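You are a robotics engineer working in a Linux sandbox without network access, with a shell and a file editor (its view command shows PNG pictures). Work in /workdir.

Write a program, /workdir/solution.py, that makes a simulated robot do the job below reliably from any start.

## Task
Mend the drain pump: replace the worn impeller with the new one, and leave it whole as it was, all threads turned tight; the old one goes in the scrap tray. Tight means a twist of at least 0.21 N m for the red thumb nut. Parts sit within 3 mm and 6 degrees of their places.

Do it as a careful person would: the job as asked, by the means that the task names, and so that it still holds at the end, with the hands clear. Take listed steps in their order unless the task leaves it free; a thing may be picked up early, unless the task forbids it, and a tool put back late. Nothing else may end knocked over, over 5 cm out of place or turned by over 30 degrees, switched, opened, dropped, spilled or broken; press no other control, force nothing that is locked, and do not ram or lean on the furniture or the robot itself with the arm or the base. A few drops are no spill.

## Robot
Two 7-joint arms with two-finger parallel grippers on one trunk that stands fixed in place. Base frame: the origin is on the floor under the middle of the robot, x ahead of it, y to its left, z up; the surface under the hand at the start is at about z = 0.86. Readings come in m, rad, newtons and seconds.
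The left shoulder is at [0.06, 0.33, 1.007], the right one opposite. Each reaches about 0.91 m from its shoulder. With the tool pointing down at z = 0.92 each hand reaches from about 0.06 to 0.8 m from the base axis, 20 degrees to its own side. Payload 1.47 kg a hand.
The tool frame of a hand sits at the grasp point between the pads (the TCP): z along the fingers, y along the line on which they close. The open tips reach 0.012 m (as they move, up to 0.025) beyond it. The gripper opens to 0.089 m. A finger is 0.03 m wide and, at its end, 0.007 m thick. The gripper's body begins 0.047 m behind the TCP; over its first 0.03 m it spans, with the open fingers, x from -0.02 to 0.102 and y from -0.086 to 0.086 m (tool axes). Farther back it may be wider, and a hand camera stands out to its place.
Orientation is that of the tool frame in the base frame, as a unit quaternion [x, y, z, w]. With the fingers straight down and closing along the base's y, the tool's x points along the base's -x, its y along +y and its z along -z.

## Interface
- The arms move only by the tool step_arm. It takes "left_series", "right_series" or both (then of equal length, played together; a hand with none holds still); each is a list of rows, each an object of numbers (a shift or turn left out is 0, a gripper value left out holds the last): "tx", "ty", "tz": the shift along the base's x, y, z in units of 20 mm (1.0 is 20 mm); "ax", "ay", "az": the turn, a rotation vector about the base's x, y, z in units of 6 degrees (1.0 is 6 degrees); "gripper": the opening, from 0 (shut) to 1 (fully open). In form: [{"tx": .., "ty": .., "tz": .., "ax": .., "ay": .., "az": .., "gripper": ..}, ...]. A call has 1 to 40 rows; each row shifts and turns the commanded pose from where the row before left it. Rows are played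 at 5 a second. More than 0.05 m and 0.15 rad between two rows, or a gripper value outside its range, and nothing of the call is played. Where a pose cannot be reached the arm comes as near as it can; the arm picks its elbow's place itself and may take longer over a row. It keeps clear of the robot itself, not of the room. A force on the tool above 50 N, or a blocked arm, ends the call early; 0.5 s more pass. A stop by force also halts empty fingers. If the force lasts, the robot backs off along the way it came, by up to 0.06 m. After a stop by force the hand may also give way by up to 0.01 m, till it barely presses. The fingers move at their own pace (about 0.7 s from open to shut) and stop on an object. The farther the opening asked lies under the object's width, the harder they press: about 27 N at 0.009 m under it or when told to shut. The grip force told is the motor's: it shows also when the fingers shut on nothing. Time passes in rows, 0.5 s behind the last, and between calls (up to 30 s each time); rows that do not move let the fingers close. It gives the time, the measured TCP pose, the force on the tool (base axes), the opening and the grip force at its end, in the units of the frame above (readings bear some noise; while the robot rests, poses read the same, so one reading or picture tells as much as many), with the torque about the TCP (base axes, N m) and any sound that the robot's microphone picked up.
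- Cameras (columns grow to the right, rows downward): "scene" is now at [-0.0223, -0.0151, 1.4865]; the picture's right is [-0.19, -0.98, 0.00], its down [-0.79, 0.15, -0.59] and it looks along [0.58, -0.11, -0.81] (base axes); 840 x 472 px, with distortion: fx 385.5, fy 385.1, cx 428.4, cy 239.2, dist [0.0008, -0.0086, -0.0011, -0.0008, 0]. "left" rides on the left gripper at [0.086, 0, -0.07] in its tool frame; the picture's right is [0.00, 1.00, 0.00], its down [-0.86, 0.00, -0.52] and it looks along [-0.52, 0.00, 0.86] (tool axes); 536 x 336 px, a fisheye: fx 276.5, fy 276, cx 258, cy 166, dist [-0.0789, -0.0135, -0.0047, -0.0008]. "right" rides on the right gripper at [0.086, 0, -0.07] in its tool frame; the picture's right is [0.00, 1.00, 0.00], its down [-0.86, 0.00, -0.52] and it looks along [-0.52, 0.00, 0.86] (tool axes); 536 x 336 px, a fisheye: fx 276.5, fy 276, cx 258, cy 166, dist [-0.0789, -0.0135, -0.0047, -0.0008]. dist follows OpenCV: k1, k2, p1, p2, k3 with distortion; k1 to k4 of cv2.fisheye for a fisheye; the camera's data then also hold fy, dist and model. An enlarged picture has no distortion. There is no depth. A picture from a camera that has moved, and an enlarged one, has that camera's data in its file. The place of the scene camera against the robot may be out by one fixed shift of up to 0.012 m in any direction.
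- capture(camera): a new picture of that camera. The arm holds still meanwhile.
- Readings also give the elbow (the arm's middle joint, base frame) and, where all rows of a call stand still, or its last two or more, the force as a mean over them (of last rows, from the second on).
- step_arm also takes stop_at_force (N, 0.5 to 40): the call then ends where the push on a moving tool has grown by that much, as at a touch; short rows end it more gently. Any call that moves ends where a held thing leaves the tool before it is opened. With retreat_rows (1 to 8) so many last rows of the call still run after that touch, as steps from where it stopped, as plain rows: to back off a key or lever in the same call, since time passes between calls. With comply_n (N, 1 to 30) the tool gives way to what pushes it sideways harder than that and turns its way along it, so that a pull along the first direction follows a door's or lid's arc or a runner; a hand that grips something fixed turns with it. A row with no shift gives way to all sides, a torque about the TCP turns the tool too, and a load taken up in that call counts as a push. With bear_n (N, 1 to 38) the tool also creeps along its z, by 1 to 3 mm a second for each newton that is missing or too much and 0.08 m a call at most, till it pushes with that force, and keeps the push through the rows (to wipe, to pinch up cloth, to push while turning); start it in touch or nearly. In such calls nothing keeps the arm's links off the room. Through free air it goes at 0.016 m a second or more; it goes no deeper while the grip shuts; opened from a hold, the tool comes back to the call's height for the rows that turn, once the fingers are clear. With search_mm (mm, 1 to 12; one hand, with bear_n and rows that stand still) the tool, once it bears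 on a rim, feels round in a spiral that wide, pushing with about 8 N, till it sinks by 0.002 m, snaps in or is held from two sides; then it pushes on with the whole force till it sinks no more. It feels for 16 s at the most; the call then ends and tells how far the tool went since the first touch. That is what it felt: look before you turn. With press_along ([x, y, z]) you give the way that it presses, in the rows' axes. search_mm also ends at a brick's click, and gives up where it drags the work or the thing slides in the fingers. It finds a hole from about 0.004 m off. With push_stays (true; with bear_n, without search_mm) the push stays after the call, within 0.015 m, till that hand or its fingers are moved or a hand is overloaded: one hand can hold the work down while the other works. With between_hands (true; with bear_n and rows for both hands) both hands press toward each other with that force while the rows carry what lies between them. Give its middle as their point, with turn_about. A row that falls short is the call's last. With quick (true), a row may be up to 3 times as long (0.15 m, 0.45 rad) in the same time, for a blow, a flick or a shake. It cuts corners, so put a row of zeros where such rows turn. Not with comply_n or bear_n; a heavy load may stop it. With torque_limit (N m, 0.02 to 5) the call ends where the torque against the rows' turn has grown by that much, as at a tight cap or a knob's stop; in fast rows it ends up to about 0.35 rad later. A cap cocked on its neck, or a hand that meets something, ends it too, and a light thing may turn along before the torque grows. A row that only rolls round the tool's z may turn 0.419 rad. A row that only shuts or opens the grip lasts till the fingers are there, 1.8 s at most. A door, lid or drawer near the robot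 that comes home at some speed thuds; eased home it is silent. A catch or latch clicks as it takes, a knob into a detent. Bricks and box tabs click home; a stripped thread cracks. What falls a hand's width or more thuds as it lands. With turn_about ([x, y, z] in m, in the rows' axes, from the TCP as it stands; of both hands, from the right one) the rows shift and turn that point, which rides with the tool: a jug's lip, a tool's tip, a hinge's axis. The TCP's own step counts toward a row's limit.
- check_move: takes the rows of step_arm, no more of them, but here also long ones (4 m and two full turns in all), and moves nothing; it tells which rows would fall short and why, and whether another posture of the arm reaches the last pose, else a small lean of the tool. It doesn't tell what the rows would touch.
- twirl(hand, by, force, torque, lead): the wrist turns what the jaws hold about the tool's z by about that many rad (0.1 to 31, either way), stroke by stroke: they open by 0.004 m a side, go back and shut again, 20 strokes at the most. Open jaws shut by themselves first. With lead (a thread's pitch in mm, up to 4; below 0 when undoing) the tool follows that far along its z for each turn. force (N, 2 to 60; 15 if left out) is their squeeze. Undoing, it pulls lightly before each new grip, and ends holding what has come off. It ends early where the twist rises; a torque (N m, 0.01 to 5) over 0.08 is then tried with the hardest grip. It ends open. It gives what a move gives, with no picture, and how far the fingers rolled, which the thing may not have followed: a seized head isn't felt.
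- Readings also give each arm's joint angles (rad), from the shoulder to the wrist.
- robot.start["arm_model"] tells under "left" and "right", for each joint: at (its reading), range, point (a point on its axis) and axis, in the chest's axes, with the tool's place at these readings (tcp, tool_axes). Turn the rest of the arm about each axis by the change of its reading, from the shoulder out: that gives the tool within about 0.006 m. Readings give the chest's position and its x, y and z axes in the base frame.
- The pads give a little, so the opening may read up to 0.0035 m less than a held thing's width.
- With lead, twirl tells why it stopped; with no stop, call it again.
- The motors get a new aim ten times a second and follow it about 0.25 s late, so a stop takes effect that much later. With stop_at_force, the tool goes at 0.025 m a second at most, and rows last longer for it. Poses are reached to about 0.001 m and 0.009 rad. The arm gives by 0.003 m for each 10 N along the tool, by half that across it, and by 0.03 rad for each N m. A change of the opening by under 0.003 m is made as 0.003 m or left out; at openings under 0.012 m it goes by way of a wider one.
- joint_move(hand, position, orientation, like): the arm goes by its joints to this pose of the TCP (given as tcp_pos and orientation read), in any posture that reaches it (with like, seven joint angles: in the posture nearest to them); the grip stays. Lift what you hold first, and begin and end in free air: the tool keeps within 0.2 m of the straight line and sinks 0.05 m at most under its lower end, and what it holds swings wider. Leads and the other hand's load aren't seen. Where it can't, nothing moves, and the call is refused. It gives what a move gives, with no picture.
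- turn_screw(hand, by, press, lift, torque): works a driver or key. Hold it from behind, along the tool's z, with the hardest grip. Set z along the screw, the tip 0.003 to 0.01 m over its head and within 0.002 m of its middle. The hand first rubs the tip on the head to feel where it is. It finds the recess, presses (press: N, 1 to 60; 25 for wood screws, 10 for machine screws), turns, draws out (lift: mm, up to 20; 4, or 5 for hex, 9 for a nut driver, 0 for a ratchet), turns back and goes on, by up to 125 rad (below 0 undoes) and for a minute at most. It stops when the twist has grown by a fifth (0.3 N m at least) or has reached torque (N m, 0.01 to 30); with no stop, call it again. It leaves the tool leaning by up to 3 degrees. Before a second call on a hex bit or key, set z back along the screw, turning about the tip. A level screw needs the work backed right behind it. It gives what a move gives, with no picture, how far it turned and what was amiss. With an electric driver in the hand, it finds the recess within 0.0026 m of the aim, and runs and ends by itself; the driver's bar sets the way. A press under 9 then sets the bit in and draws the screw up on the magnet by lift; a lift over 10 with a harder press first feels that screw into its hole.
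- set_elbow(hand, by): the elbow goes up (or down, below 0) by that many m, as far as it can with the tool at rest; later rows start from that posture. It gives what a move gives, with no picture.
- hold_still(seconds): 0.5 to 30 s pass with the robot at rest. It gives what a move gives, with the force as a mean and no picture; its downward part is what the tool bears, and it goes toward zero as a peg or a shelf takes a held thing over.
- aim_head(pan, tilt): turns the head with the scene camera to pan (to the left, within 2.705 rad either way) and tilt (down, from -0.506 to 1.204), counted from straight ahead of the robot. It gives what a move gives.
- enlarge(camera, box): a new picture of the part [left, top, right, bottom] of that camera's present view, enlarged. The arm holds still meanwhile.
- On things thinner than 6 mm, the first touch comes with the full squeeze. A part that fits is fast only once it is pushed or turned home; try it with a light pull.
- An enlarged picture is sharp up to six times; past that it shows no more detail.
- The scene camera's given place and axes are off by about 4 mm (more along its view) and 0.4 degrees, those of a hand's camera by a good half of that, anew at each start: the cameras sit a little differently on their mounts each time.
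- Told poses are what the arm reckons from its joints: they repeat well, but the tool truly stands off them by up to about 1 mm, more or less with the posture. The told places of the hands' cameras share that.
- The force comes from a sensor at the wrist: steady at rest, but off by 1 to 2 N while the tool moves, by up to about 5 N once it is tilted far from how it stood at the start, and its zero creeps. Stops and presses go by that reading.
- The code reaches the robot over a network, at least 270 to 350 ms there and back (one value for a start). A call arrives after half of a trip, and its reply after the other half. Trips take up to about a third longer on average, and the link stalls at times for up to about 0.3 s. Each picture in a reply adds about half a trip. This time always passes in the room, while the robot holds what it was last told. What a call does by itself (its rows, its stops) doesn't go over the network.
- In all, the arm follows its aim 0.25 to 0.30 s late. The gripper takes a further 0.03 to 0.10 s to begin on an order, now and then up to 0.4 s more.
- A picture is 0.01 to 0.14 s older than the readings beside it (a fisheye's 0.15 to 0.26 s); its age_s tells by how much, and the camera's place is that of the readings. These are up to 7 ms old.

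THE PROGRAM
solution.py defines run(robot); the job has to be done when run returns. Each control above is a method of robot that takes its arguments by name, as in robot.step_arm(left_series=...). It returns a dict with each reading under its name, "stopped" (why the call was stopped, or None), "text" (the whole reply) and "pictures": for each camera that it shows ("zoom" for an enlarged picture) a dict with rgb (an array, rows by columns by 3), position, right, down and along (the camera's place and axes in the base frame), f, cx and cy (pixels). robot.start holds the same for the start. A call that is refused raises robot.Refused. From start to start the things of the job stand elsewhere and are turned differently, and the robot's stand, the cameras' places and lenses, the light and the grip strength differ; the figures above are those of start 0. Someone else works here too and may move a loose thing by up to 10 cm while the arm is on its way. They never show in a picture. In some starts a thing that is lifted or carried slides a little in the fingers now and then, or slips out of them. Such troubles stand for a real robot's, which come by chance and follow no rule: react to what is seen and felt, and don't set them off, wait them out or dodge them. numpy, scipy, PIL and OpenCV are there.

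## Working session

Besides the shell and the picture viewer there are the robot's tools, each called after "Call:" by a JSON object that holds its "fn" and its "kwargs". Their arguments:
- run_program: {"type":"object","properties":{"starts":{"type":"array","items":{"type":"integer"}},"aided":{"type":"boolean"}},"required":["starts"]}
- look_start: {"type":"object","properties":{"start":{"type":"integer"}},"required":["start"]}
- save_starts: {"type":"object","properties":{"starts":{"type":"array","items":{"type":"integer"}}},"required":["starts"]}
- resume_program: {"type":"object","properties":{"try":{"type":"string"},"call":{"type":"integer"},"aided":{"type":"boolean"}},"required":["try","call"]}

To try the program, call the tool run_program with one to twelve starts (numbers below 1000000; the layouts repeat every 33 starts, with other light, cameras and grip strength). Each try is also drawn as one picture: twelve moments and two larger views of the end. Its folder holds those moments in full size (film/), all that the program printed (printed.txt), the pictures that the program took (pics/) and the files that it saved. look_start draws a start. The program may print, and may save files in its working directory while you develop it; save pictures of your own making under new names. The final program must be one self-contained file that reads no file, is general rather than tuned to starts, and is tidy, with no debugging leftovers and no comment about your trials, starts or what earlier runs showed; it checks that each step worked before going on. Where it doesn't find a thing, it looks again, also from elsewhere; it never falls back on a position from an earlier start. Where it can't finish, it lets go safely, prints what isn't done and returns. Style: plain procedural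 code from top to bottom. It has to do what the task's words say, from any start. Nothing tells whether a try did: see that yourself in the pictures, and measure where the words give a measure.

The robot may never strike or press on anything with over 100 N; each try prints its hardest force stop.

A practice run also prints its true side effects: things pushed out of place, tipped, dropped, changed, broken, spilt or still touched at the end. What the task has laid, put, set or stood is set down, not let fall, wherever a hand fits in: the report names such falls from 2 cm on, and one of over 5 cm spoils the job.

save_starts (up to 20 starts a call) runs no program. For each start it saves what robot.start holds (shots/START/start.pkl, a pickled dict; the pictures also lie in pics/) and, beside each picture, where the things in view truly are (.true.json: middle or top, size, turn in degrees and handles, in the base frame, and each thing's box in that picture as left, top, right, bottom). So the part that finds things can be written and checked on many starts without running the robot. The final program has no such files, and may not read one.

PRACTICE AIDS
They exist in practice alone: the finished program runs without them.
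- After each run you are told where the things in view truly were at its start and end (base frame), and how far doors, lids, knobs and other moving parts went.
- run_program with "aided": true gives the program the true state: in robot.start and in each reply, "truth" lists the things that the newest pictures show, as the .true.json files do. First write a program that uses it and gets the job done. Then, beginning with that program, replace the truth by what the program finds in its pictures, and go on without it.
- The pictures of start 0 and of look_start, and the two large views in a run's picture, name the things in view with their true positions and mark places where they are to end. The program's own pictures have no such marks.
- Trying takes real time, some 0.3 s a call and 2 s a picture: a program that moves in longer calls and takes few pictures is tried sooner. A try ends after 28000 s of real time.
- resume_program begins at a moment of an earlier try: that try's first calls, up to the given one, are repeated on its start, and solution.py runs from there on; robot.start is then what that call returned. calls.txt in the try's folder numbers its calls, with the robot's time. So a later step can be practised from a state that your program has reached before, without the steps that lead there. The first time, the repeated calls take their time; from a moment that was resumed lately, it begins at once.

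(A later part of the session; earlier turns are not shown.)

```bash
cd /workdir; cat dev/p8_job.py; cat dev/debug.py; cat tmp/x3.py
```

```text
# ---------------------------------------------------------------- taking and placing

def grasp_pose(job, hand, name):
    """Where the tool takes hold of a part, in the pump or outside it."""
    part = PARTS[name]
    at = seat_of(job, name, job['fitted'][name]) if name in job['fitted'] else job['at'][name]
    pads = apply(at, [0, 0, part['hold'] - 0.018])
    xy, z = pads[:2], pads[2] + 0.018 + 0.02 * max(0.0, tilt_of(at) - 0.03)
    if not reaches(hand, xy, z + 0.03):
        raise RuntimeError(f'the {name} is out of reach')
    if tilt_of(at) > 0.1:
        prefer = bearing(hand, xy) + wrap(math.atan2(at[1, 2], at[0, 2]) - bearing(hand, xy), math.pi)
    elif name in job['fitted'] or name == 'cover':
        prefer = yaw_of(at) + part['side']
    else:
        prefer = yaw_of(at) + job['sides'].get(name, bearing(hand, xy) - yaw_of(at))
    return pointing_down(xy, z, choose_yaw(job, hand, xy, z, part['opening'], prefer))


def reach_down(job, hand, pose, opening):
    """Lowers open fingers round a part, feeling the last of the way."""
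    travel(job, hand, lifted(pose, 0.024), opening=opening)
    if move(job, hand, pose, stride=0.005, stop_at_force=6):
        if tool_pose(job, hand)[2, 3] > pose[2, 3] + 0.0025:
            raise RuntimeError('the fingers met something on their way down')
        pose = lifted(pose, 0.002)
    settle(job, hand, pose)


def close_on(job, hand, name, at):
    play(job, hand, [fingers_to(PARTS[name]['width'] - 0.011), row()])
    if not holds(job, hand, name):
        raise RuntimeError(f'the fingers missed the {name}')
    job['held'] = dict(hand=hand, name=name, grip=np.linalg.inv(tool_pose(job, hand)) @ at)
    job['at'][name] = at
    job['sides'][name] = yaw_of(tool_pose(job, hand)) - yaw_of(at)


def release(job, hand, name):
    play(job, hand, [fingers_to(PARTS[name]['opening']), row()])
    job['held'] = None
    go(job, hand, lifted(job['aim'][hand], 0.03), stride=0.015)


def pick_up(job, hand, name):
    """Takes a part from the worktop, the dish or the tray."""
    opening = PARTS[name]['opening']
    find(job, hand, name, lambda: over(grasp_pose(job, hand, name), TRAVEL), opening)
    find(job, hand, name, lambda: lifted(grasp_pose(job, hand, name), 0.045), opening)
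    reach_down(job, hand, grasp_pose(job, hand, name), opening)
    close_on(job, hand, name, job['at'][name])
    go(job, hand, lifted(job['aim'][hand], 0.02), stride=0.01)


def placing_pose(job, foot, yaw):
    """The tool's pose, at about this yaw, that stands the held part on the frame foot as upright as it can."""
    grip = job['held']['grip']
    pose = turned_to(foot, yaw_of(pointing_down([0, 0], 0, yaw) @ grip)) @ np.linalg.inv(grip)
    excess = np.cross(pose[:3, 2], [0, 0, -1]) * (1 - LEAN / max(tilt_of(pose), LEAN))
    return frame(foot[:3, 3], excess) @ frame(-foot[:3, 3]) @ pose


def setting_pose(job, xy, floor):
    """A pose of the tool with room for standing the held part at xy."""
    hand, part = job['held']['hand'], PARTS[job['held']['name']]
    return pointing_down(xy, floor + part['hold'], choose_yaw(job, hand, xy, floor + part['hold'], part['opening'], bearing(hand, xy)))


def set_down(job, xy, floor):
    """Stands the held part on the worktop or in the tray."""
    hand, name = job['held']['hand'], job['held']['name']
    pose = setting_pose(job, xy, floor)
    travel(job, hand, lifted(pose, 0.04))
    measure_hold(job)
    pose = placing_pose(job, upright(xy, floor), yaw_of(pose))
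    touched = (move(job, hand, lifted(pose, 0.006), stride=0.005, stop_at_force=4)
               or move(job, hand, lifted(pose, -0.008), stride=0.001, stop_at_force=3))
    check_hold(job)
    at = held_at(job)
    log('set down', name, np.round(at[:3, 3], 4))  #D
    if not touched or at[2, 3] > floor + 0.008 + PARTS[name]['radius'] * tilt_of(at):
        job['bare'] = np.minimum(job['bare'], distances_from(cells_within(xy, 0.01)))
        raise RuntimeError(f'the {name} does not come to stand there')
    job['at'][name] = upright(at[:2, 3], floor, yaw_of(at))
    release(job, hand, name)


def put_aside(job):
    """Stands the held part on a bare spot of the worktop."""
    hand, name = job['held']['hand'], job['held']['name']
    for _ in range(3):
        xy = choose_spot(job, name)
        travel(job, hand, over(setting_pose(job, xy, TABLE), carry_height(name)))
        if is_bare(job, hand, xy, footprint(name)):
            return set_down(job, xy, TABLE)
    raise RuntimeError(f'there is no bare place for the {name}')


def fetch(job, hand, name):
    """Gets a part into this hand: by way of the worktop, if only the other one has it or reaches it."""
    if not job['held']:
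        pick_up(job, hand_for(job, name, hand), name)
    if job['held']['hand'] != hand:
        put_aside(job)
        pick_up(job, hand, name)


def take_out(job, name):
    """Lifts the cover, the strainer or an impeller out of the pump."""
    if inspect(job, name) is None:
        lose(job, name, seat_of(job, name))
        return recover(job, name)
    pose = grasp_pose(job, 'right', name)
    go(job, 'right', over(pose, TRAVEL - 0.015))
    reach_down(job, 'right', pose, PARTS[name]['opening'])
    close_on(job, 'right', name, seat_of(job, name, job['fitted'][name]))
    draw_out(job, 'right', name)


def draw_out(job, hand, name):
    """Lifts the held part clear of the pump, unless the pump comes along with it."""
    pose = job['aim'][hand]
    stopped = move(job, hand, lifted(pose, PARTS[name]['entry'] + 0.004), stride=0.003, stop_at_force=7)
    check_hold(job)
    if stopped:
        move(job, hand, pose, stride=0.002, stop_at_force=5)
        release(job, hand, name)
        raise RuntimeError(f'the {name} does not come out')
    job['fitted'].pop(name, None)
    go(job, hand, over(pose, max(carry_height(name), job['aim'][hand][2, 3])), stride=0.015)


def seating_pose(job, name):
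    """The tool's pose that puts the held part on its seat."""
    part, seat = PARTS[name], seat_of(job, name)
    xy, z = seat[:2, 3], seat[2, 3] + part['hold']
    side = yaw_of(pointing_down(xy, z, 0) @ job['held']['grip'])
    if name in NUTS:
        yaw = np.mean(free_arc(job, name))
    elif name == 'cover':
        yaw = yaw_of(seat) - side
    else:
        yaws = yaw_of(seat) - side + np.arange(0, 2 * math.pi, part['period'] or 2 * math.pi)
        prefer = min(yaws, key=lambda option: abs(wrap(option - yaw_of(seat) - part['side'])))
        yaw = choose_yaw(job, 'right', xy, z, part['opening'], prefer, part['period'])
    return placing_pose(job, seat, yaw)


def rub_in(job, push):
    """Circles the held part under a push, so that a lip that has caught drops in."""
    path = [min(0.0016, 0.0003 * k) * heading(k * math.pi / 4) for k in range(19)] + [np.zeros(2)]
    play(job, 'right', [row([*(b - a), 0]) for a, b in zip(path, path[1:])], bear_n=push)


def lower_into_pump(job, name, rest):
    """Lowers the held part until it rests at that height over its seat; if it catches, it feels its way or is aimed anew."""
    hand, part = 'right', PARTS[name]
    for attempt in range(5):
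        find(job, hand, 'pump', lambda: over(seating_pose(job, name), carry_height(name), back=0.03))
        measure_hold(job)
        if tilt_of(job['held']['grip']) > LEAN:
            put_aside(job)
            raise RuntimeError(f'the {name} has turned in the fingers')
        pose = seating_pose(job, name)
        above, goal = lifted(pose, part['entry'] + 0.003), pose[2, 3] + rest + SEATED + 0.0004 * attempt
        touched = move(job, hand, lifted(pose, carry_height(name) - pose[2, 3]), above, stride=0.005, stop_at_force=5)
        check_hold(job)
        if not touched:
            settle(job, hand, above, 0.0004)
            touched = move(job, hand, lifted(job['aim'][hand], rest - part['entry'] - 0.009), stride=0.002, stop_at_force=4)
            check_hold(job)
        log('lowered', name, attempt, round((tool_pose(job, hand)[2, 3] - pose[2, 3]) * 1000, 1))  #D
        if touched and goal < tool_pose(job, hand)[2, 3] < above[2, 3]:
            play(job, hand, [row()] * 3, bear_n=8 if name in NUTS else 11, search_mm=4)
            check_hold(job)
            log('searched', name, attempt, round((tool_pose(job, hand)[2, 3] - pose[2, 3]) * 1000, 1))  #D
        if touched and name not in NUTS and tool_pose(job, hand)[2, 3] < pose[2, 3] + 0.012:
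            rub_in(job, 8 + 2 * attempt)
            check_hold(job)
            log('rubbed', name, attempt, round((tool_pose(job, hand)[2, 3] - pose[2, 3]) * 1000, 1))  #D
        if touched and tool_pose(job, hand)[2, 3] < goal:
            return
        go(job, hand, lifted(job['aim'][hand], max(0.005, above[2, 3] - job['aim'][hand][2, 3])), stride=0.005)
    raise RuntimeError(f'the {name} does not go into its place')


def put_in(job, name):
    """Seats the new impeller, the strainer or the cover in the pump."""
    if job['fitted'].get(name, 0) > SEATED:
        take_out(job, name)
    if name not in job['fitted']:
        fetch(job, 'right', name)
        lower_into_pump(job, name, 0.0)
        job['fitted'][name] = 0.0
        release(job, 'right', name)
    height = inspect(job, name)
    if height is None or height > SEATED:
        job['fitted'][name] = height or 2 * SEATED
        raise RuntimeError(f'the {name} does not sit in its place')


# ---------------------------------------------------------------- the thumb nuts

def roll_rows(angle, pace, lead=0.0):
    """Rows that roll a hand about the vertical and rise by a lead for each turn."""
    count = max(1, math.ceil(abs(angle) / pace))
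    return [row([0, 0, lead * angle / count / (2 * math.pi)], [0, 0, angle / count])] * count


def nut_pose(job, name, yaw):
    """The tool round a nut on its stud, with the fingertips clear of the cover."""
    seat = seat_of(job, name, max(job['fitted'][name], 0.0015))
    return pointing_down(seat[:2, 3], seat[2, 3] + PARTS[name]['hold'], yaw)


def reach_nut(job, name, end):
    """Brings the open fingers round a nut at one end of their free arc, and returns that arc."""
    inspect(job, name)
    arc = free_arc(job, name)
    go(job, 'right', over(nut_pose(job, name, arc[end]), TRAVEL - 0.015))
    reach_down(job, 'right', nut_pose(job, name, arc[end]), PARTS[name]['opening'])
    return arc


def take_new_hold(job, name, arc, end):
    """Opens the fingers round a nut and rolls them to one end of the arc; if they were off its axis, after a new look."""
    if np.linalg.norm(force(job, 'right')[:2]) > 5.5:
        release(job, 'right', name)
        return reach_nut(job, name, end)
    aim, pose = job['aim']['right'], nut_pose(job, name, arc[end])
    straight = nut_pose(job, name, yaw_of(aim))
    play(job, 'right', [fingers_to(PARTS[name]['opening'])] + rows_between('right', aim, straight, 0.01)
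         + roll_rows(twist('right', pose) - twist('right', straight), 0.41))
    allow_for_sag(job, 'right')
    settle(job, 'right', pose, 0.0008)
    return arc


def stroke(job, name, rows, **options):
    """Grips a nut as hard as the fingers can, plays the rows and counts the turn. Returns whether they were stopped."""
    start = twist('right', tool_pose(job, 'right'))
    stopped = play(job, 'right', [fingers_to(PARTS[name]['width'] - 0.016), row()] + rows, **options)
    if not holds(job, 'right', name):
        raise RuntimeError(f'the fingers missed the {name}')
    turns = (twist('right', tool_pose(job, 'right')) - start) / (2 * math.pi)
    job['fitted'][name] = min(max(job['fitted'][name] + PITCH * turns, 0.0), THREAD)
    return stopped


def comes_free(job):
    """Whether the gripped nut follows two light pulls."""
    start = tool_pose(job, 'right')[2, 3]
    for _ in range(2):
        if force(job, 'right')[2] < -2.2:
            return False
        play(job, 'right', [row([0, 0, 0.0012]), row()])
    return force(job, 'right')[2] > -2.2 and tool_pose(job, 'right')[2, 3] > start + 0.001


def unscrew(job, name):
    """Turns a nut off its stud and lifts it away."""
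    arc = reach_nut(job, name, 0)
    for _ in range(math.ceil(11 * 2 * math.pi / (arc[1] - arc[0]))):
        stroke(job, name, roll_rows(arc[1] - arc[0], 0.41, PITCH))
        if job['fitted'][name] > THREAD - 0.1 * PITCH and comes_free(job):
            pose = tool_pose(job, 'right')
            close_on(job, 'right', name, upright(pose[:2, 3], pose[2, 3] - PARTS[name]['hold']))
            return draw_out(job, 'right', name)
        arc = take_new_hold(job, name, arc, 0)
    raise RuntimeError(f'the {name} does not come off')


def screw_on(job, name):
    """Puts a nut on its stud and turns it down till it touches the cover."""
    if name in job['fitted']:
        arc = reach_nut(job, name, 1)
    else:
        fetch(job, 'right', name)
        lower_into_pump(job, name, THREAD)
        job['fitted'][name], job['held'] = THREAD, None
        arc = take_new_hold(job, name, free_arc(job, name), 1)
    for _ in range(math.ceil(9 * 2 * math.pi / (arc[1] - arc[0]))):
        if job['fitted'][name] > 1.1 * PITCH:
            stroke(job, name, roll_rows(arc[0] - arc[1], 0.41, PITCH))
        elif stroke(job, name, roll_rows(arc[0] - arc[1], 0.1), torque_limit=0.08):
            break
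        arc = take_new_hold(job, name, arc, 1)
    release(job, 'right', name)
    height = inspect(job, name)
    if height is None or height > SEATED:
        raise RuntimeError(f'the {name} has not gone down its stud')


def wring(job, name):
    """Turns a nut in short steps till it bears well over the twist asked. Returns the most that it bore."""
    arc, borne = reach_nut(job, name, 1), 0.0
    for _ in range(8):
        zero = job['now']['right_ft_torque'][2]
        stroke(job, name, [])
        for _ in range(round(min(1.6, arc[1] - arc[0]) / 0.11)):
            play(job, 'right', roll_rows(-0.11, 0.04))
            borne = max(borne, job['now']['right_ft_torque'][2] - zero)
            if borne > 1.6 * TIGHT:
                break
        log('wring', name, round(borne, 2))  #D
        if borne > 1.25 * TIGHT:
            break
        arc = take_new_hold(job, name, arc, 1)
    release(job, 'right', name)
    return borne


def tighten(job):
    """Tightens the nuts in turn, twice over, as each changes the load on the other."""
    for _ in range(2):
        twists = {name: wring(job, name) for name in reversed(NUTS)}
    for name in NUTS:
        height = inspect(job, name)
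        if twists[name] < TIGHT or height is None or height > SEATED:
            raise RuntimeError(f'the {name} is not tight on the cover')
    print('The nuts bear', ' and '.join(f'{twists[name]:.2f}' for name in NUTS), 'N m.')


# ---------------------------------------------------------------- the job

def prepare(job):
    """Clears the head's view, finds the things and measures the right hand's camera."""
    for hand, sense in (('left', -1), ('right', 1)):
        rise = max(0.0, HIGH + 0.02 - job['aim'][hand][2, 3])
        inward = sense * math.copysign(0.14, job['now'][hand + '_joint angles'][6])
        play(job, hand, [row([0, 0, rise / 3], [0, 0, inward])] * 3)
        stand_aside(job, hand)
    view = survey(job)
    seen_at = job['at']['pump']
    calibrate(job)
    shift = (job['at']['pump'] - seen_at)[:3, 3] * [1, 1, 0]
    if np.linalg.norm(shift) > 0.04:
        raise RuntimeError('the pump has been moved')
    job['scene shift'] = job['scene shift'] + shift
    for name in ('tray', 'new impeller'):
        job['at'][name] = frame(shift) @ job['at'][name]
    map_worktop(job, dict(view, pose=frame(shift) @ view['pose']))
    look_behind_pump(job)


def remove(job, name):
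    """Takes a part out of the pump and stands it on the worktop."""
    if name not in job['fitted']:
        fetch(job, 'right', name)
    elif name in NUTS:
        unscrew(job, name)
    else:
        take_out(job, name)
    put_aside(job)


def scrap_worn(job):
    """Takes the worn impeller out and stands it in the tray."""
    name, hand = 'worn impeller', hand_for(job, 'tray')

    def viewpoint():
        return over(job['at']['tray'], TRAVEL, bearing(hand, job['at']['tray'][:2, 3]), 0.03)

    if name in job['fitted']:
        take_out(job, name)
    fetch(job, hand, name)
    find(job, hand, 'tray', viewpoint)
    set_down(job, job['at']['tray'][:2, 3], TABLE + 0.004)
    find(job, hand, 'tray', viewpoint)
    find(job, hand, name, viewpoint)
    if np.linalg.norm((job['at'][name] - job['at']['tray'])[:2, 3]) > 0.02:
        raise RuntimeError(f'the {name} is not in the tray')


def recover(job, name):
    """Finds a part that slipped out of the fingers, on the pump or beside it, and takes it again."""
    part, middle, pump = PARTS[name], job['at'][name][:2, 3], job['at']['pump'][:2, 3]
    heights = seat_of(job, name)[2, 3] + np.arange(0.003, part['entry'] + 0.012, 0.008)
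    hand = 'right'
    if np.linalg.norm(middle - pump) > 0.13 or not find_fallen(job, hand, name, pump, 0.07 if name in NUTS else 0.03, heights):
        hand = hand_for(job, name)
        if not find_fallen(job, hand, name, middle, 0.1, [TABLE + 0.004]):
            hunt(job, hand, name)
            return job['lost'].discard(name)
    pose = grasp_pose(job, hand, name)
    go(job, hand, over(pose, max(TRAVEL, pose[2, 3] + 0.04)))
    reach_down(job, hand, pose, part['opening'])
    close_on(job, hand, name, job['at'][name])
    job['lost'].discard(name)
    draw_out(job, hand, name)


def back_off(job):
    """After a hitch: lifts the working hand straight up, opened unless it carries a part."""
    hand = job['working']
    if hand:
        job['aim'][hand] = tool_pose(job, hand)
        if not job['held']:
            play(job, hand, [fingers_to(0.04), row()])
        move(job, hand, lifted(job['aim'][hand], max(0.0, TRAVEL - job['aim'][hand][2, 3])), stride=0.015, stop_at_force=12)


def attempt(job, title, step, *arguments):
    """Runs a step, and after a hitch runs it again from the state that it left. Returns whether it got done."""
    for _ in range(5):
        try:
            for name in list(job['lost']):
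                recover(job, name)
            step(job, *arguments)
            return True
        except (RuntimeError, job['robot'].Refused) as trouble:
            print(f'{title}: {trouble}')
            debug_trouble(job, title, trouble)  #D
            back_off(job)
    return False


def withdraw(job):
    """Leaves the hands empty and clear of the work."""
    if job['held']:
        put_aside(job)
    if job['working']:
        stand_aside(job, job['working'])


def let_go(job):
    """Lowers what a hand still holds till it touches, and withdraws."""
    if job['held']:
        hand, name = job['held']['hand'], job['held']['name']
        move(job, hand, over(job['aim'][hand], TABLE + PARTS[name]['hold'] - 0.005), stride=0.005, stop_at_force=3)
        release(job, hand, name)
    withdraw(job)


def new_job(robot):
    job = dict(robot=robot, now=robot.start, head=robot.start['head pan, tilt'], aim={}, camera={}, at={}, sides={}, lost=set(),
               held=None, working=None, fitted=dict.fromkeys(('worn impeller', 'strainer', 'cover') + NUTS, 0.0))
    job['scene shift'] = np.zeros(3)
    for hand in SHOULDER:
        job['aim'][hand] = tool_pose(job, hand)
        lens = make_view(robot.start['pictures'][hand])
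        job['camera'][hand] = dict(lens=lens, mount=np.linalg.inv(job['aim'][hand]) @ lens['told'], error=np.zeros(6))
    return job


def run(robot):
    steps = [('find the things', prepare)]
    steps += [(f'take off the {name}', remove, name) for name in NUTS + ('cover', 'strainer')]
    steps += [('put the worn impeller in the tray', scrap_worn), ('fit the new impeller', put_in, 'new impeller')]
    steps += [(f'put back the {name}', put_in, name) for name in ('strainer', 'cover')]
    steps += [(f'screw on the {name}', screw_on, name) for name in NUTS] + [('tighten the nuts', tighten)]
    robot, job = debug_begin(robot)  #D
    if job is None:  #D
        job = new_job(robot)  #D
    #F job = new_job(robot)
    for number, step in enumerate(steps):
        if debug_step(job, number, step[0]): continue  #D
        if not attempt(job, *step):
            print('Not done:', '; '.join(title for title, *_ in steps[number:]))
            break
    job['lost'].clear()
    if not attempt(job, 'clear the hands', withdraw):
        attempt(job, 'let go', let_go)
    debug_end(job)  #D


import pickle, os, time, traceback, copy
DBG = dict(n=0, calls=0, truth=[], rec=[])
def log(*a):
    with open('log.txt', 'a') as f: print(*a, file=f)
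class Proxy:
    def __init__(s, r): s.r = r; s.Refused = r.Refused; s.start = r.start
    def __getattr__(s, k):
        def call(**kw):
            DBG['calls'] += 1
            out = getattr(s.r, k)(**kw)
            if out.get('pictures'): DBG['truth'] = out.get('truth', [])
            DBG['time'] = out.get('time', DBG.get('time'))
            return out
        return call
def debug_begin(robot):
    p = Proxy(robot); DBG['t0'] = time.time()
    if STATE:
        st = pickle.loads(STATE); job = st['job']; job['robot'] = p; DBG['from'] = st['step']; DBG['calls'] = st['calls']
        for c in job['camera'].values(): c['lens']['rgb'] = np.zeros((336, 536, 3), np.uint8)
        return p, job
    return p, None
def debug_step(job, number, title):
    if number < DBG.get('from', 0) or number > STOP_AFTER: return True
    log(f"===== step {number} {title} calls={DBG['calls']} t={DBG.get('time')} wall={time.time() - DBG['t0']:.0f}")
    j = {k: v for k, v in job.items() if k not in ('robot', 'view', 'survey')}
    j['now'] = {k: v for k, v in job['now'].items() if k not in ('pictures', 'truth', 'text', 'arm_model')}
    j['camera'] = {h: dict(c, lens={k: v for k, v in c['lens'].items() if k not in ('rgb', 'soft')}) for h, c in job['camera'].items()}
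    for k in ('bare', 'tall', 'clutter'):
        if k in j: j[k] = j[k].astype(np.float16)
    pickle.dump(dict(job=j, step=number, calls=DBG['calls']), open(f'state{number}.pkl', 'wb'))
def debug_trouble(job, title, trouble):
    DBG['troubles'] = DBG.get('troubles', 0) + 1
    log('!!!!! TROUBLE', title, trouble, [f'{f.name}:{f.lineno}' for f in traceback.extract_tb(trouble.__traceback__)][1:])
def debug_end(job):
    log(f"===== end calls={DBG['calls']} t={DBG.get('time')} wall={time.time() - DBG['t0']:.0f}")
def trace(job, hand, n, options):
    r = job['now']; T = tool_pose(job, hand)
    log(f"  [{DBG['calls']}] t={r['time']:.0f} {hand[0]} n={n} p={np.round(T[:3,3]*1000,1).tolist()} yaw={math.degrees(yaw_of(T)):.1f} e={np.round((T[:3,3]-job['aim'][hand][:3,3])*1000,1).tolist()} F={r[hand+'_contact_force']} T={r[hand+'_ft_torque']} g={r[hand+'_finger_gap']*1000:.1f} {options or ''} {(r['stopped'] or '')[:60]}")
TRUE = {'pump': 'drain pump motor', 'cover': 'pump cover', 'first nut': 'red thumb nut', 'second nut': 'red thumb nut', 'strainer': 'lint strainer', 'tray': 'scrap tray'}
def record(job, tag, name, view, shape, pose, share):
    DBG['n'] += 1; txt = ''
    part = PARTS[name]
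    c = apply(pose, [0, -0.0105 * (name == 'cover'), part['height'] / 2])
    ts = [t for t in DBG['truth'] if t['name'] == TRUE.get(name, name)]
    t = min(ts, key=lambda t: np.linalg.norm(t['centre'] - c), default=None)
    if t: txt = f"err={np.round((c - t['centre']) * 1000, 1).tolist()} dyaw={math.degrees(wrap(yaw_of(pose) - math.radians(t['yaw']), part['period'] or 6.283)):.1f} truetilt={t.get('tilt')}"
    log(f"  <{DBG['n']}> {tag} {name} share={share:.2f} at={np.round(pose[:3,3]*1000,1).tolist()} yaw={math.degrees(yaw_of(pose)):.1f} tilt={math.degrees(tilt_of(pose)):.1f} {txt}")
    v = {k: x for k, x in view.items() if k not in ('rgb', 'soft')}
    jpg = cv2.imencode('.jpg', view['rgb'][..., ::-1], [cv2.IMWRITE_JPEG_QUALITY, 97])[1]
    with open('rec.pkl', 'ab') as f:
        pickle.dump(dict(n=DBG['n'], tag=tag, name=name, view=v, jpg=jpg, shape=shape, pose=pose, share=share, truth=DBG['truth'], fitted=dict(job['fitted']), held=job['held']), f)

# induced drops (practice only)
_play, _close_on = play, close_on
DROPS = dict(arm=None, done=set(), rng=None)
def close_on(job, hand, name, at):
    _close_on(job, hand, name, at)
    if DROPS['rng'] is None:
        DROPS['rng'] = np.random.default_rng(int(job['robot'].start['pictures']['scene']['rgb'].astype(np.int64).sum()))
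    key = (name, name in job['fitted'])
    DROPS['arm'] = None
    if key not in DROPS['done'] and name not in job['lost']:
        DROPS['done'].add(key)
        if DROPS['rng'].random() < 0.4:
            DROPS['arm'] = (tool_pose(job, hand)[2, 3], DROPS['rng'].uniform(0.015, 0.07), key)
def play(job, hand, rows, **options):
    if DROPS['arm'] and job['held'] and job['held']['hand'] == hand:
        z0, h, key = DROPS['arm']
        z = job['aim'][hand][2, 3] + np.cumsum([0.02 * r['tz'] for r in rows])
        if (z > z0 + h).any():
            k = int((z > z0 + h).argmax()) + 1
            w = PARTS[key[0]]['width']
            DROPS['arm'] = None
            log(f"DROP[{key[0]},{'pump' if key[1] else 'table'},{(z[k - 1] - z0) * 1000:.0f}]")
            rows = rows[:k] + [row(), row(), fingers_to(w + 0.012), row(), fingers_to(w - 0.011)] + rows[k:]
    return _play(job, hand, rows, **options)
```

```bash
cd /workdir; ls runs/ | tail -15; python dev/sm.py 029 | cut -c1-900; cat dev/sm.py | head -40
```

```text
028_start115
028_start118
028_start123
029_start125
029_start129
029_start132
029_start133
029_start134
029_start139
029_start146
029_start148
029_start149
029_start153
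029_start157
029_start163
029_start125 |0 |1 DROP[first nut,pump,68] 
   !take off the first nut the first nut slipped out of the fingers @check_hold:580
 fallen<12>0.89 fallen<13>0.89 fallen<14>0.89 
   !take off the first nut the first nut does not come out @draw_out:1238
 glance<15>0.12 glance<17>0.2 scan<18>0.36 scan<19>0.32 scan<20>0.53 scan<21>0.46 scan<22>0.46 scan<23>0.55 
   !take off the first nut there is no room for the gripper @choose_yaw:746
 
   !take off the first nut there is no room for the gripper @choose_yaw:746
 
   !take off the first nut there is no room for the gripper @choose_yaw:746
 |end 339.6 wall=607
029_start129 |0 |1 |2 h3.4 DROP[second nut,pump,55] 
   !take off the second nut the second nut slipped out of the fingers @check_hold:580
 fallen<17>0.31 fallen<18>0.31 fallen<19>0.31 fallen<20>0.59 fallen<21>0.59 fallen<22>0.59 hold<23>0.58 SLID<24> |3 |4 DROP[strainer,pump,28] 
   !take off the strainer the strainer slipped out of the fingers @check_hold:580
 fallen<30>0.79 fallen<31>0.79 fallen<32>0.79 |5 |6 L12.6 s-0.1 r-0.3 h1.1 |7 DROP[strainer,table,80] 
   !put back the strainer the strainer slipped out of the fingers @check_hold:580
 fallen<48>0.0 fallen<49>0.0 fallen<50>0.0 fallen<51>0.0 fallen<52>0.0 fallen<53>0.0 scan<54>0.27 L7.7 s-1.4 r-1.5 |8 hold<65>0.27 SLID<66> L46.6 hold<68>0.29 SLID<69> L46.1 hold<71>0.25 SLID<72> L22.8 s4.9 r4.5 hold<74>0.51 SLID<75> L0.0 r-0.3 |9 L20.4 s6.0 h5.2 |10 DROP[second nut,table,45] 
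   !screw on the second nut the second nut slipped out of the fingers @check_hold:580
 fallen<88>0.84 fallen<89>0.84 fallen<90>0.84 
   !screw on the second nut the second nut does not come out @draw_out:1238
 glance<91>0.22 glance<93>0.12 L20.5 s4.9 h-5.0 |11 h-5.1 w0.09 w0.27 w0.37 h-5.2 w0.34 w0.35 h-5.4 |end 1518.2 wall=2567
029_start132 |0 |1 |2 h4.9 |3 DROP[cover,pump,55] 
   !take off the cover the cover slipped out of the fingers @check_hold:580
 fallen<20>0.85 fallen<21>0.85 fallen<22>0.85 |4 DROP[strainer,pump,73] 
   !take off the strainer the strainer slipped out of the fingers @check_hold:580
 fallen<26>0.83 fallen<27>0.83 fallen<28>0.83 |5 |6 L12.1 s-0.3 r-0.3 |7 DROP[strainer,table,80] 
   !put back the strainer the strainer slipped out of the fingers @check_hold:580
 fallen<44>0.0 fallen<45>0.0 fallen<46>0.0 fallen<47>0.3 fallen<48>0.3 fallen<49>0.3 L-0.3 r-0.4 |8 glance<58>0.24 L-0.0 r-0.0 |9 L6.2 |10 DROP[second nut,table,46] 
   !screw on the second nut the second nut slipped out of the fingers @check_hold:580
 fallen<73>0.29 fallen<74>0.29 fallen<75>0.29 fallen<76>0.0 fallen<77>0.0 fallen<78>0.0 scan<79>0.37 scan<80>0.36 scan<81>0.41 scan<82>0.38 
   !screw on the second nut there is no room for the gripper @choose_yaw:746
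 
   !screw on the second nut there is no room for the gripper @choose_yaw:746
 
   !screw on the second nut there is no room for the gripper @choose_yaw:746
 
   !screw on the second nut there is no room for the gripper @choose_yaw:746
 |end 1074.6 wall=1727
029_start133 |0 |1 h4.4 m0.013 |2 DROP[second nut,pump,40] 
   !take off the second nut the second nut slipped out of the fingers @check_hold:580
 fallen<17>0.92 fallen<18>0.92 fallen<19>0.92 
   !take off the second nut the second nut does not come out @draw_out:1238
 glance<20>0.0 glance<22>0.0 scan<23>0.32 scan<24>0.42 scan<25>0.33 scan<26>0.53 scan<27>0.36 glance<29>0.04 scan<30>0.59 
   !take off the second nut there is no room for the gripper @choose_yaw:746
 
   !take off the second nut there is no room for the gripper @choose_yaw:746
 
   !take off the second nut there is no room for the gripper @choose_yaw:746
 |end 463.4 wall=820
029_start134 |0 |1 DROP[first nut,pump,54] 
   !take off the first nut the first nut slipped out of the fingers @check_hold:580
 fallen<12>0.96 fallen<13>0.96 fallen<14>0.96 |2 |3 |4 DROP[strainer,pump,45] 
   !take off the strainer the strainer slipped out of the fingers @check_hold:580
 fallen<24>0.84 fallen<25>0.84 fallen<26>0.84 SLID<28> |5 
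   !put the worn impeller in the tray the worn impeller does not come out @draw_out:1238
 h1.9 DROP[worn impeller,table,49] 
   !put the worn impeller in the tray the worn impeller slipped out of the fingers @check_hold:580
 fallen<36>0.35 fallen<37>0.35 fallen<38>0.35 SLID<44> |6 SLID<50> L15.0 s0.1 r0.1 |7 L0.1 r0.3 |8 DROP[cover,table,45] 
   !put back the cover the cover slipped out of the fingers @check_hold:580
 fallen<65>0.25 fallen<66>0.25 fallen<67>0.25 fallen<68>0.89 fallen<69>0.89 fallen<70>0.89 
   !put back the cover the cover slipped out of the fingers @check_hold:580
 fallen<71>0.25 fallen<72>0.25 fallen<73>0.25 fallen<74>0.96 fallen<75>0.96 fallen<76>0.96 
   !put back the cover the cover slipped out of the fingers @check_hold:580
 fallen<77>0.44 fallen<78>0.44 fallen<79>0.44 
   !put back the cover there is no room for the gripper @choose_yaw:746
 
   !put back the cover there is no room for the gripper @choose_yaw:746
 |end 1012.6 wall=1527
029_start139 |0 |1 m0.013 |2 m0.013 |3 m0.013 |4 DROP[strainer,pump,72] 
   !take off the strainer the strainer slipped out of the fingers @check_hold:580
 fallen<21>0.84 fallen<22>0.84 fallen<23>0.84 m0.013 |5 DROP[worn impeller,pump,50] 
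   !put the worn impeller in the tray the worn impeller slipped out of the fingers @check_hold:580
 fallen<27>0.91 fallen<28>0.91 fallen<29>0.91 m0.013 SLID<35> |6 L15.0 s0.2 r0.1 |7 L7.2 s-0.2 r-0.3 |8 DROP[cover,table,80] 
   !put back the cover the cover slipped out of the fingers @check_hold:580
 fallen<52>0.28 fallen<53>0.28 fallen<54>0.28 fallen<55>0.4 fallen<56>0.4 fallen<57>0.4 L0.1 r-0.1 |9 L6.3 |10 L6.1 |11 w0.27 w0.4 w0.42 w0.4 |end 1354.5 wall=2285
029_start146 |0 |1 DROP[first nut,pump,20] 
   !take off the first nut the first nut slipped out of the fingers @check_hold:580
 fallen<12>0.61 fallen<13>0.61 fallen<14>0.61 
   !take off the first nut the fingers met something on their way down @reach_down:1135
 fallen<15>0.62 fallen<16>0.62 fallen<17>0.62 
   !take off the first nut the fingers met something on their way down @reach_down:1135
 fallen<18>0.8 fallen<19>0.8 fallen<20>0.8 
   !take off the first nut the first nut does not come out @draw_out:1238
 glance<21>0.15 glance<23>0.17 scan<24>0.61 glance<25>0.11 scan<26>0.51 scan<27>0.61 
   !take off the first nut there is no room for the gripper @choose_yaw:746
 |end 325.5 wall=562
029_start148 |0 |1 DROP[first nut,pump,68] 
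   !take off the first nut the first nut slipped out of the fingers @check_hold:580
 fallen<12>0.83 fallen<13>0.83 fallen<14>0.83 
   !take off the first nut the first nut does not come out @draw_out:1238
 glance<15>0.0 glance<17>0.32 scan<18>0.47 scan<19>0.42 scan<20>0.41 scan<21>0.39 scan<22>0.46 glance<24>0.04 scan<25>0.45 scan<26>0.42 scan<27>0.36 
   !take off the first nut there is no room for the gripper @choose_yaw:746
 
   !take off the first nut there is no room for the gripper @choose_yaw:746
 
   !take off the first nut there is no room for the gripper @choose_yaw:746
 |end 315.2 wall=534
029_start149 |0 |1 |2 DROP[second nut,pump,54] 
   !take off the second nut the second nut slipped out of the fingers @check_hold:580
 fallen<15>0.84 fallen<16>0.84 fallen<17>0.84 
   !take off the second nut the second nut does not come out @draw_out:1238
 glance<18>0.0 glance<20>0.24 scan<21>0.45 scan<22>0.33 scan<23>0.36 scan<24>0.41 scan<25>0.46 
   !take off the second nut there is no room for the gripper @choose_yaw:746
 
   !take off the second nut there is no room for the gripper @choose_yaw:746
 
   !take off the second nut there is no room for the gripper @choose_yaw:746
 |end 469.8 wall=821
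029_start153 |0 |1 DROP[first nut,pump,40] 
   !take off the first nut the first nut slipped out of the fingers @check_hold:580
 fallen<12>0.83 fallen<13>0.83 fallen<14>0.83 
   !take off the first nut the first nut does not come out @draw_out:1238
 glance<15>0.12 glance<17>0.08 scan<18>0.45 scan<19>0.53 scan<20>0.34 scan<21>0.39 scan<22>0.45 scan<23>0.61 glance<24>0.05 scan<25>0.19 scan<26>0.55 glance<27>0.47 scan<28>0.37 
   !take off the first nut the first nut is not where it seems to be @find:1029
 glance<30>0.0 scan<31>0.36 scan<32>0.46 scan<33>0.43 scan<34>0.54 glance<36>0.0 scan<37>0.09 scan<38>0.58 glance<39>0.43 scan<40>0.61 glance<41>0.01 scan<42>0.23 scan<43>0.46 scan<44>0.43 scan<45>0.43 scan<46>0.59 
   !take off the first nut the first nut is not where it seems to be @find:1029
 glance<47>0.0 scan<48>0.33 scan<49>0.43 scan<50>0.49 scan<51>0.36 scan<52>0.54 glance<54>0.01 scan<55>0.35 scan<56>0.45 scan<57>0.35 scan<58>0.42 scan<59>0.46 scan<60>0.59 glance<61>0.0 scan<62>0.2 scan<63>0.59 glance<64>0.47 scan<65>0.59 
   !take off the first nut the first nut is not where it seems to be @find:1029
 |end 495.4 wall=710
029_start157 |0 |1 |2 DROP[second nut,pump,67] 
   !take off the second nut the second nut slipped out of the fingers @check_hold:580
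 fallen<15>0.88 fallen<16>0.88 fallen<17>0.88 
   !take off the second nut the second nut does not come out @draw_out:1238
 glance<18>0.0 glance<20>0.18 scan<21>0.28 scan<22>0.58 glance<23>0.0 scan<24>0.28 scan<25>0.39 scan<26>0.26 scan<27>0.46 scan<28>0.37 scan<29>0.54 
   !take off the second nut the second nut is not to be found @hunt:952
 glance<30>0.0 scan<31>0.27 scan<32>0.36 scan<33>0.28 scan<34>0.42 scan<35>0.33 scan<36>0.5 
   !take off the second nut the second nut is not to be found @hunt:952
 glance<37>0.01 scan<38>0.3 scan<39>0.41 scan<40>0.3 scan<41>0.42 scan<42>0.33 scan<43>0.49 
   !take off the second nut the second nut is not to be found @hunt:952
 |end 520.2 wall=894
029_start163 |0 |1 m0.009 |2 m0.009 |3 m0.013 |4 DROP[strainer,pump,45] 
   !take off the strainer the strainer slipped out of the fingers @check_hold:580
 fallen<21>0.8 fallen<22>0.8 fallen<23>0.8 m0.013 |5 m0.013 DROP[worn impeller,table,49] 
   !put the worn impeller in the tray the worn impeller slipped out of the fingers @check_hold:580
 fallen<30>0.21 fallen<31>0.21 fallen<32>0.21 |6 L-0.2 r-0.3 |7 DROP[strainer,table,50] 
   !put back the strainer the strainer slipped out of the fingers @check_hold:580
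 fallen<48>0.0 fallen<49>0.0 fallen<50>0.0 fallen<51>0.9 fallen<52>0.9 fallen<53>0.9 L0.3 r-0.0 |8 DROP[cover,table,20] 
   !put back the cover the cover slipped out of the fingers @check_hold:580
 fallen<60>0.98 fallen<61>0.98 fallen<62>0.98 L0.1 r-0.1 |9 L6.6 h5.3 h1.4 |10 L6.5 |11 w0.09 w0.29 w0.47 w0.34 w0.4 |end 1348.5 wall=2326
"""sm.py run-prefix : short summary of each try"""
import sys, glob, re
for d in sorted(glob.glob(f'/workdir/runs/{sys.argv[1]}*')):
    try: L = open(d + '/log.txt').read().split('\n')
    except FileNotFoundError: continue
    out = []; low = {}
    for l in L:
        if l.startswith('====='):
            m = re.search(r'step (\d+)', l); out.append(f"|{m.group(1) if m else 'end ' + l.split('t=')[1]}")
        elif l.startswith('!!!!!'): out.append('\n   !' + l[14:].split(' [')[0] + ' @' + l.split(' [')[1].split(',')[-1].strip(" ']") + '\n')
        elif l.startswith('lowered'): out.append('L' + l.split()[-1])
        elif l.startswith('searched'): out.append('s' + l.split()[-1])
        elif l.startswith('DROP'): out.append(l)
        elif l.startswith('rubbed'): out.append('r' + l.split()[-1])
        elif l.startswith('height'):
            if abs(float(l.split()[-1])) > 1: out.append('h' + l.split()[-1])
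        elif l.startswith('wring'):
            out.append('w' + l.split()[-1])
        elif l.startswith('spots'):
            if float(l.split()[1]) < .015: out.append('m' + l.split()[1])
        elif l.startswith('bare'):
            a = l.split()
            if float(a[1]) < float(a[3]): out.append('B' + a[1])
        elif '> slid' in l: out.append('SLID<' + re.search(r'<(\d+)>', l).group(1) + '>')
        elif 'share=' in l:
            s = float(re.search(r'share=([\d.]+)', l).group(1))
            if s < 0.62 or 'fallen' in l: out.append(f"{l.split()[1]}<{re.search(r'<([0-9]+)>', l).group(1)}>{s}")
    print(d.split('/')[-1], ' '.join(out))
```

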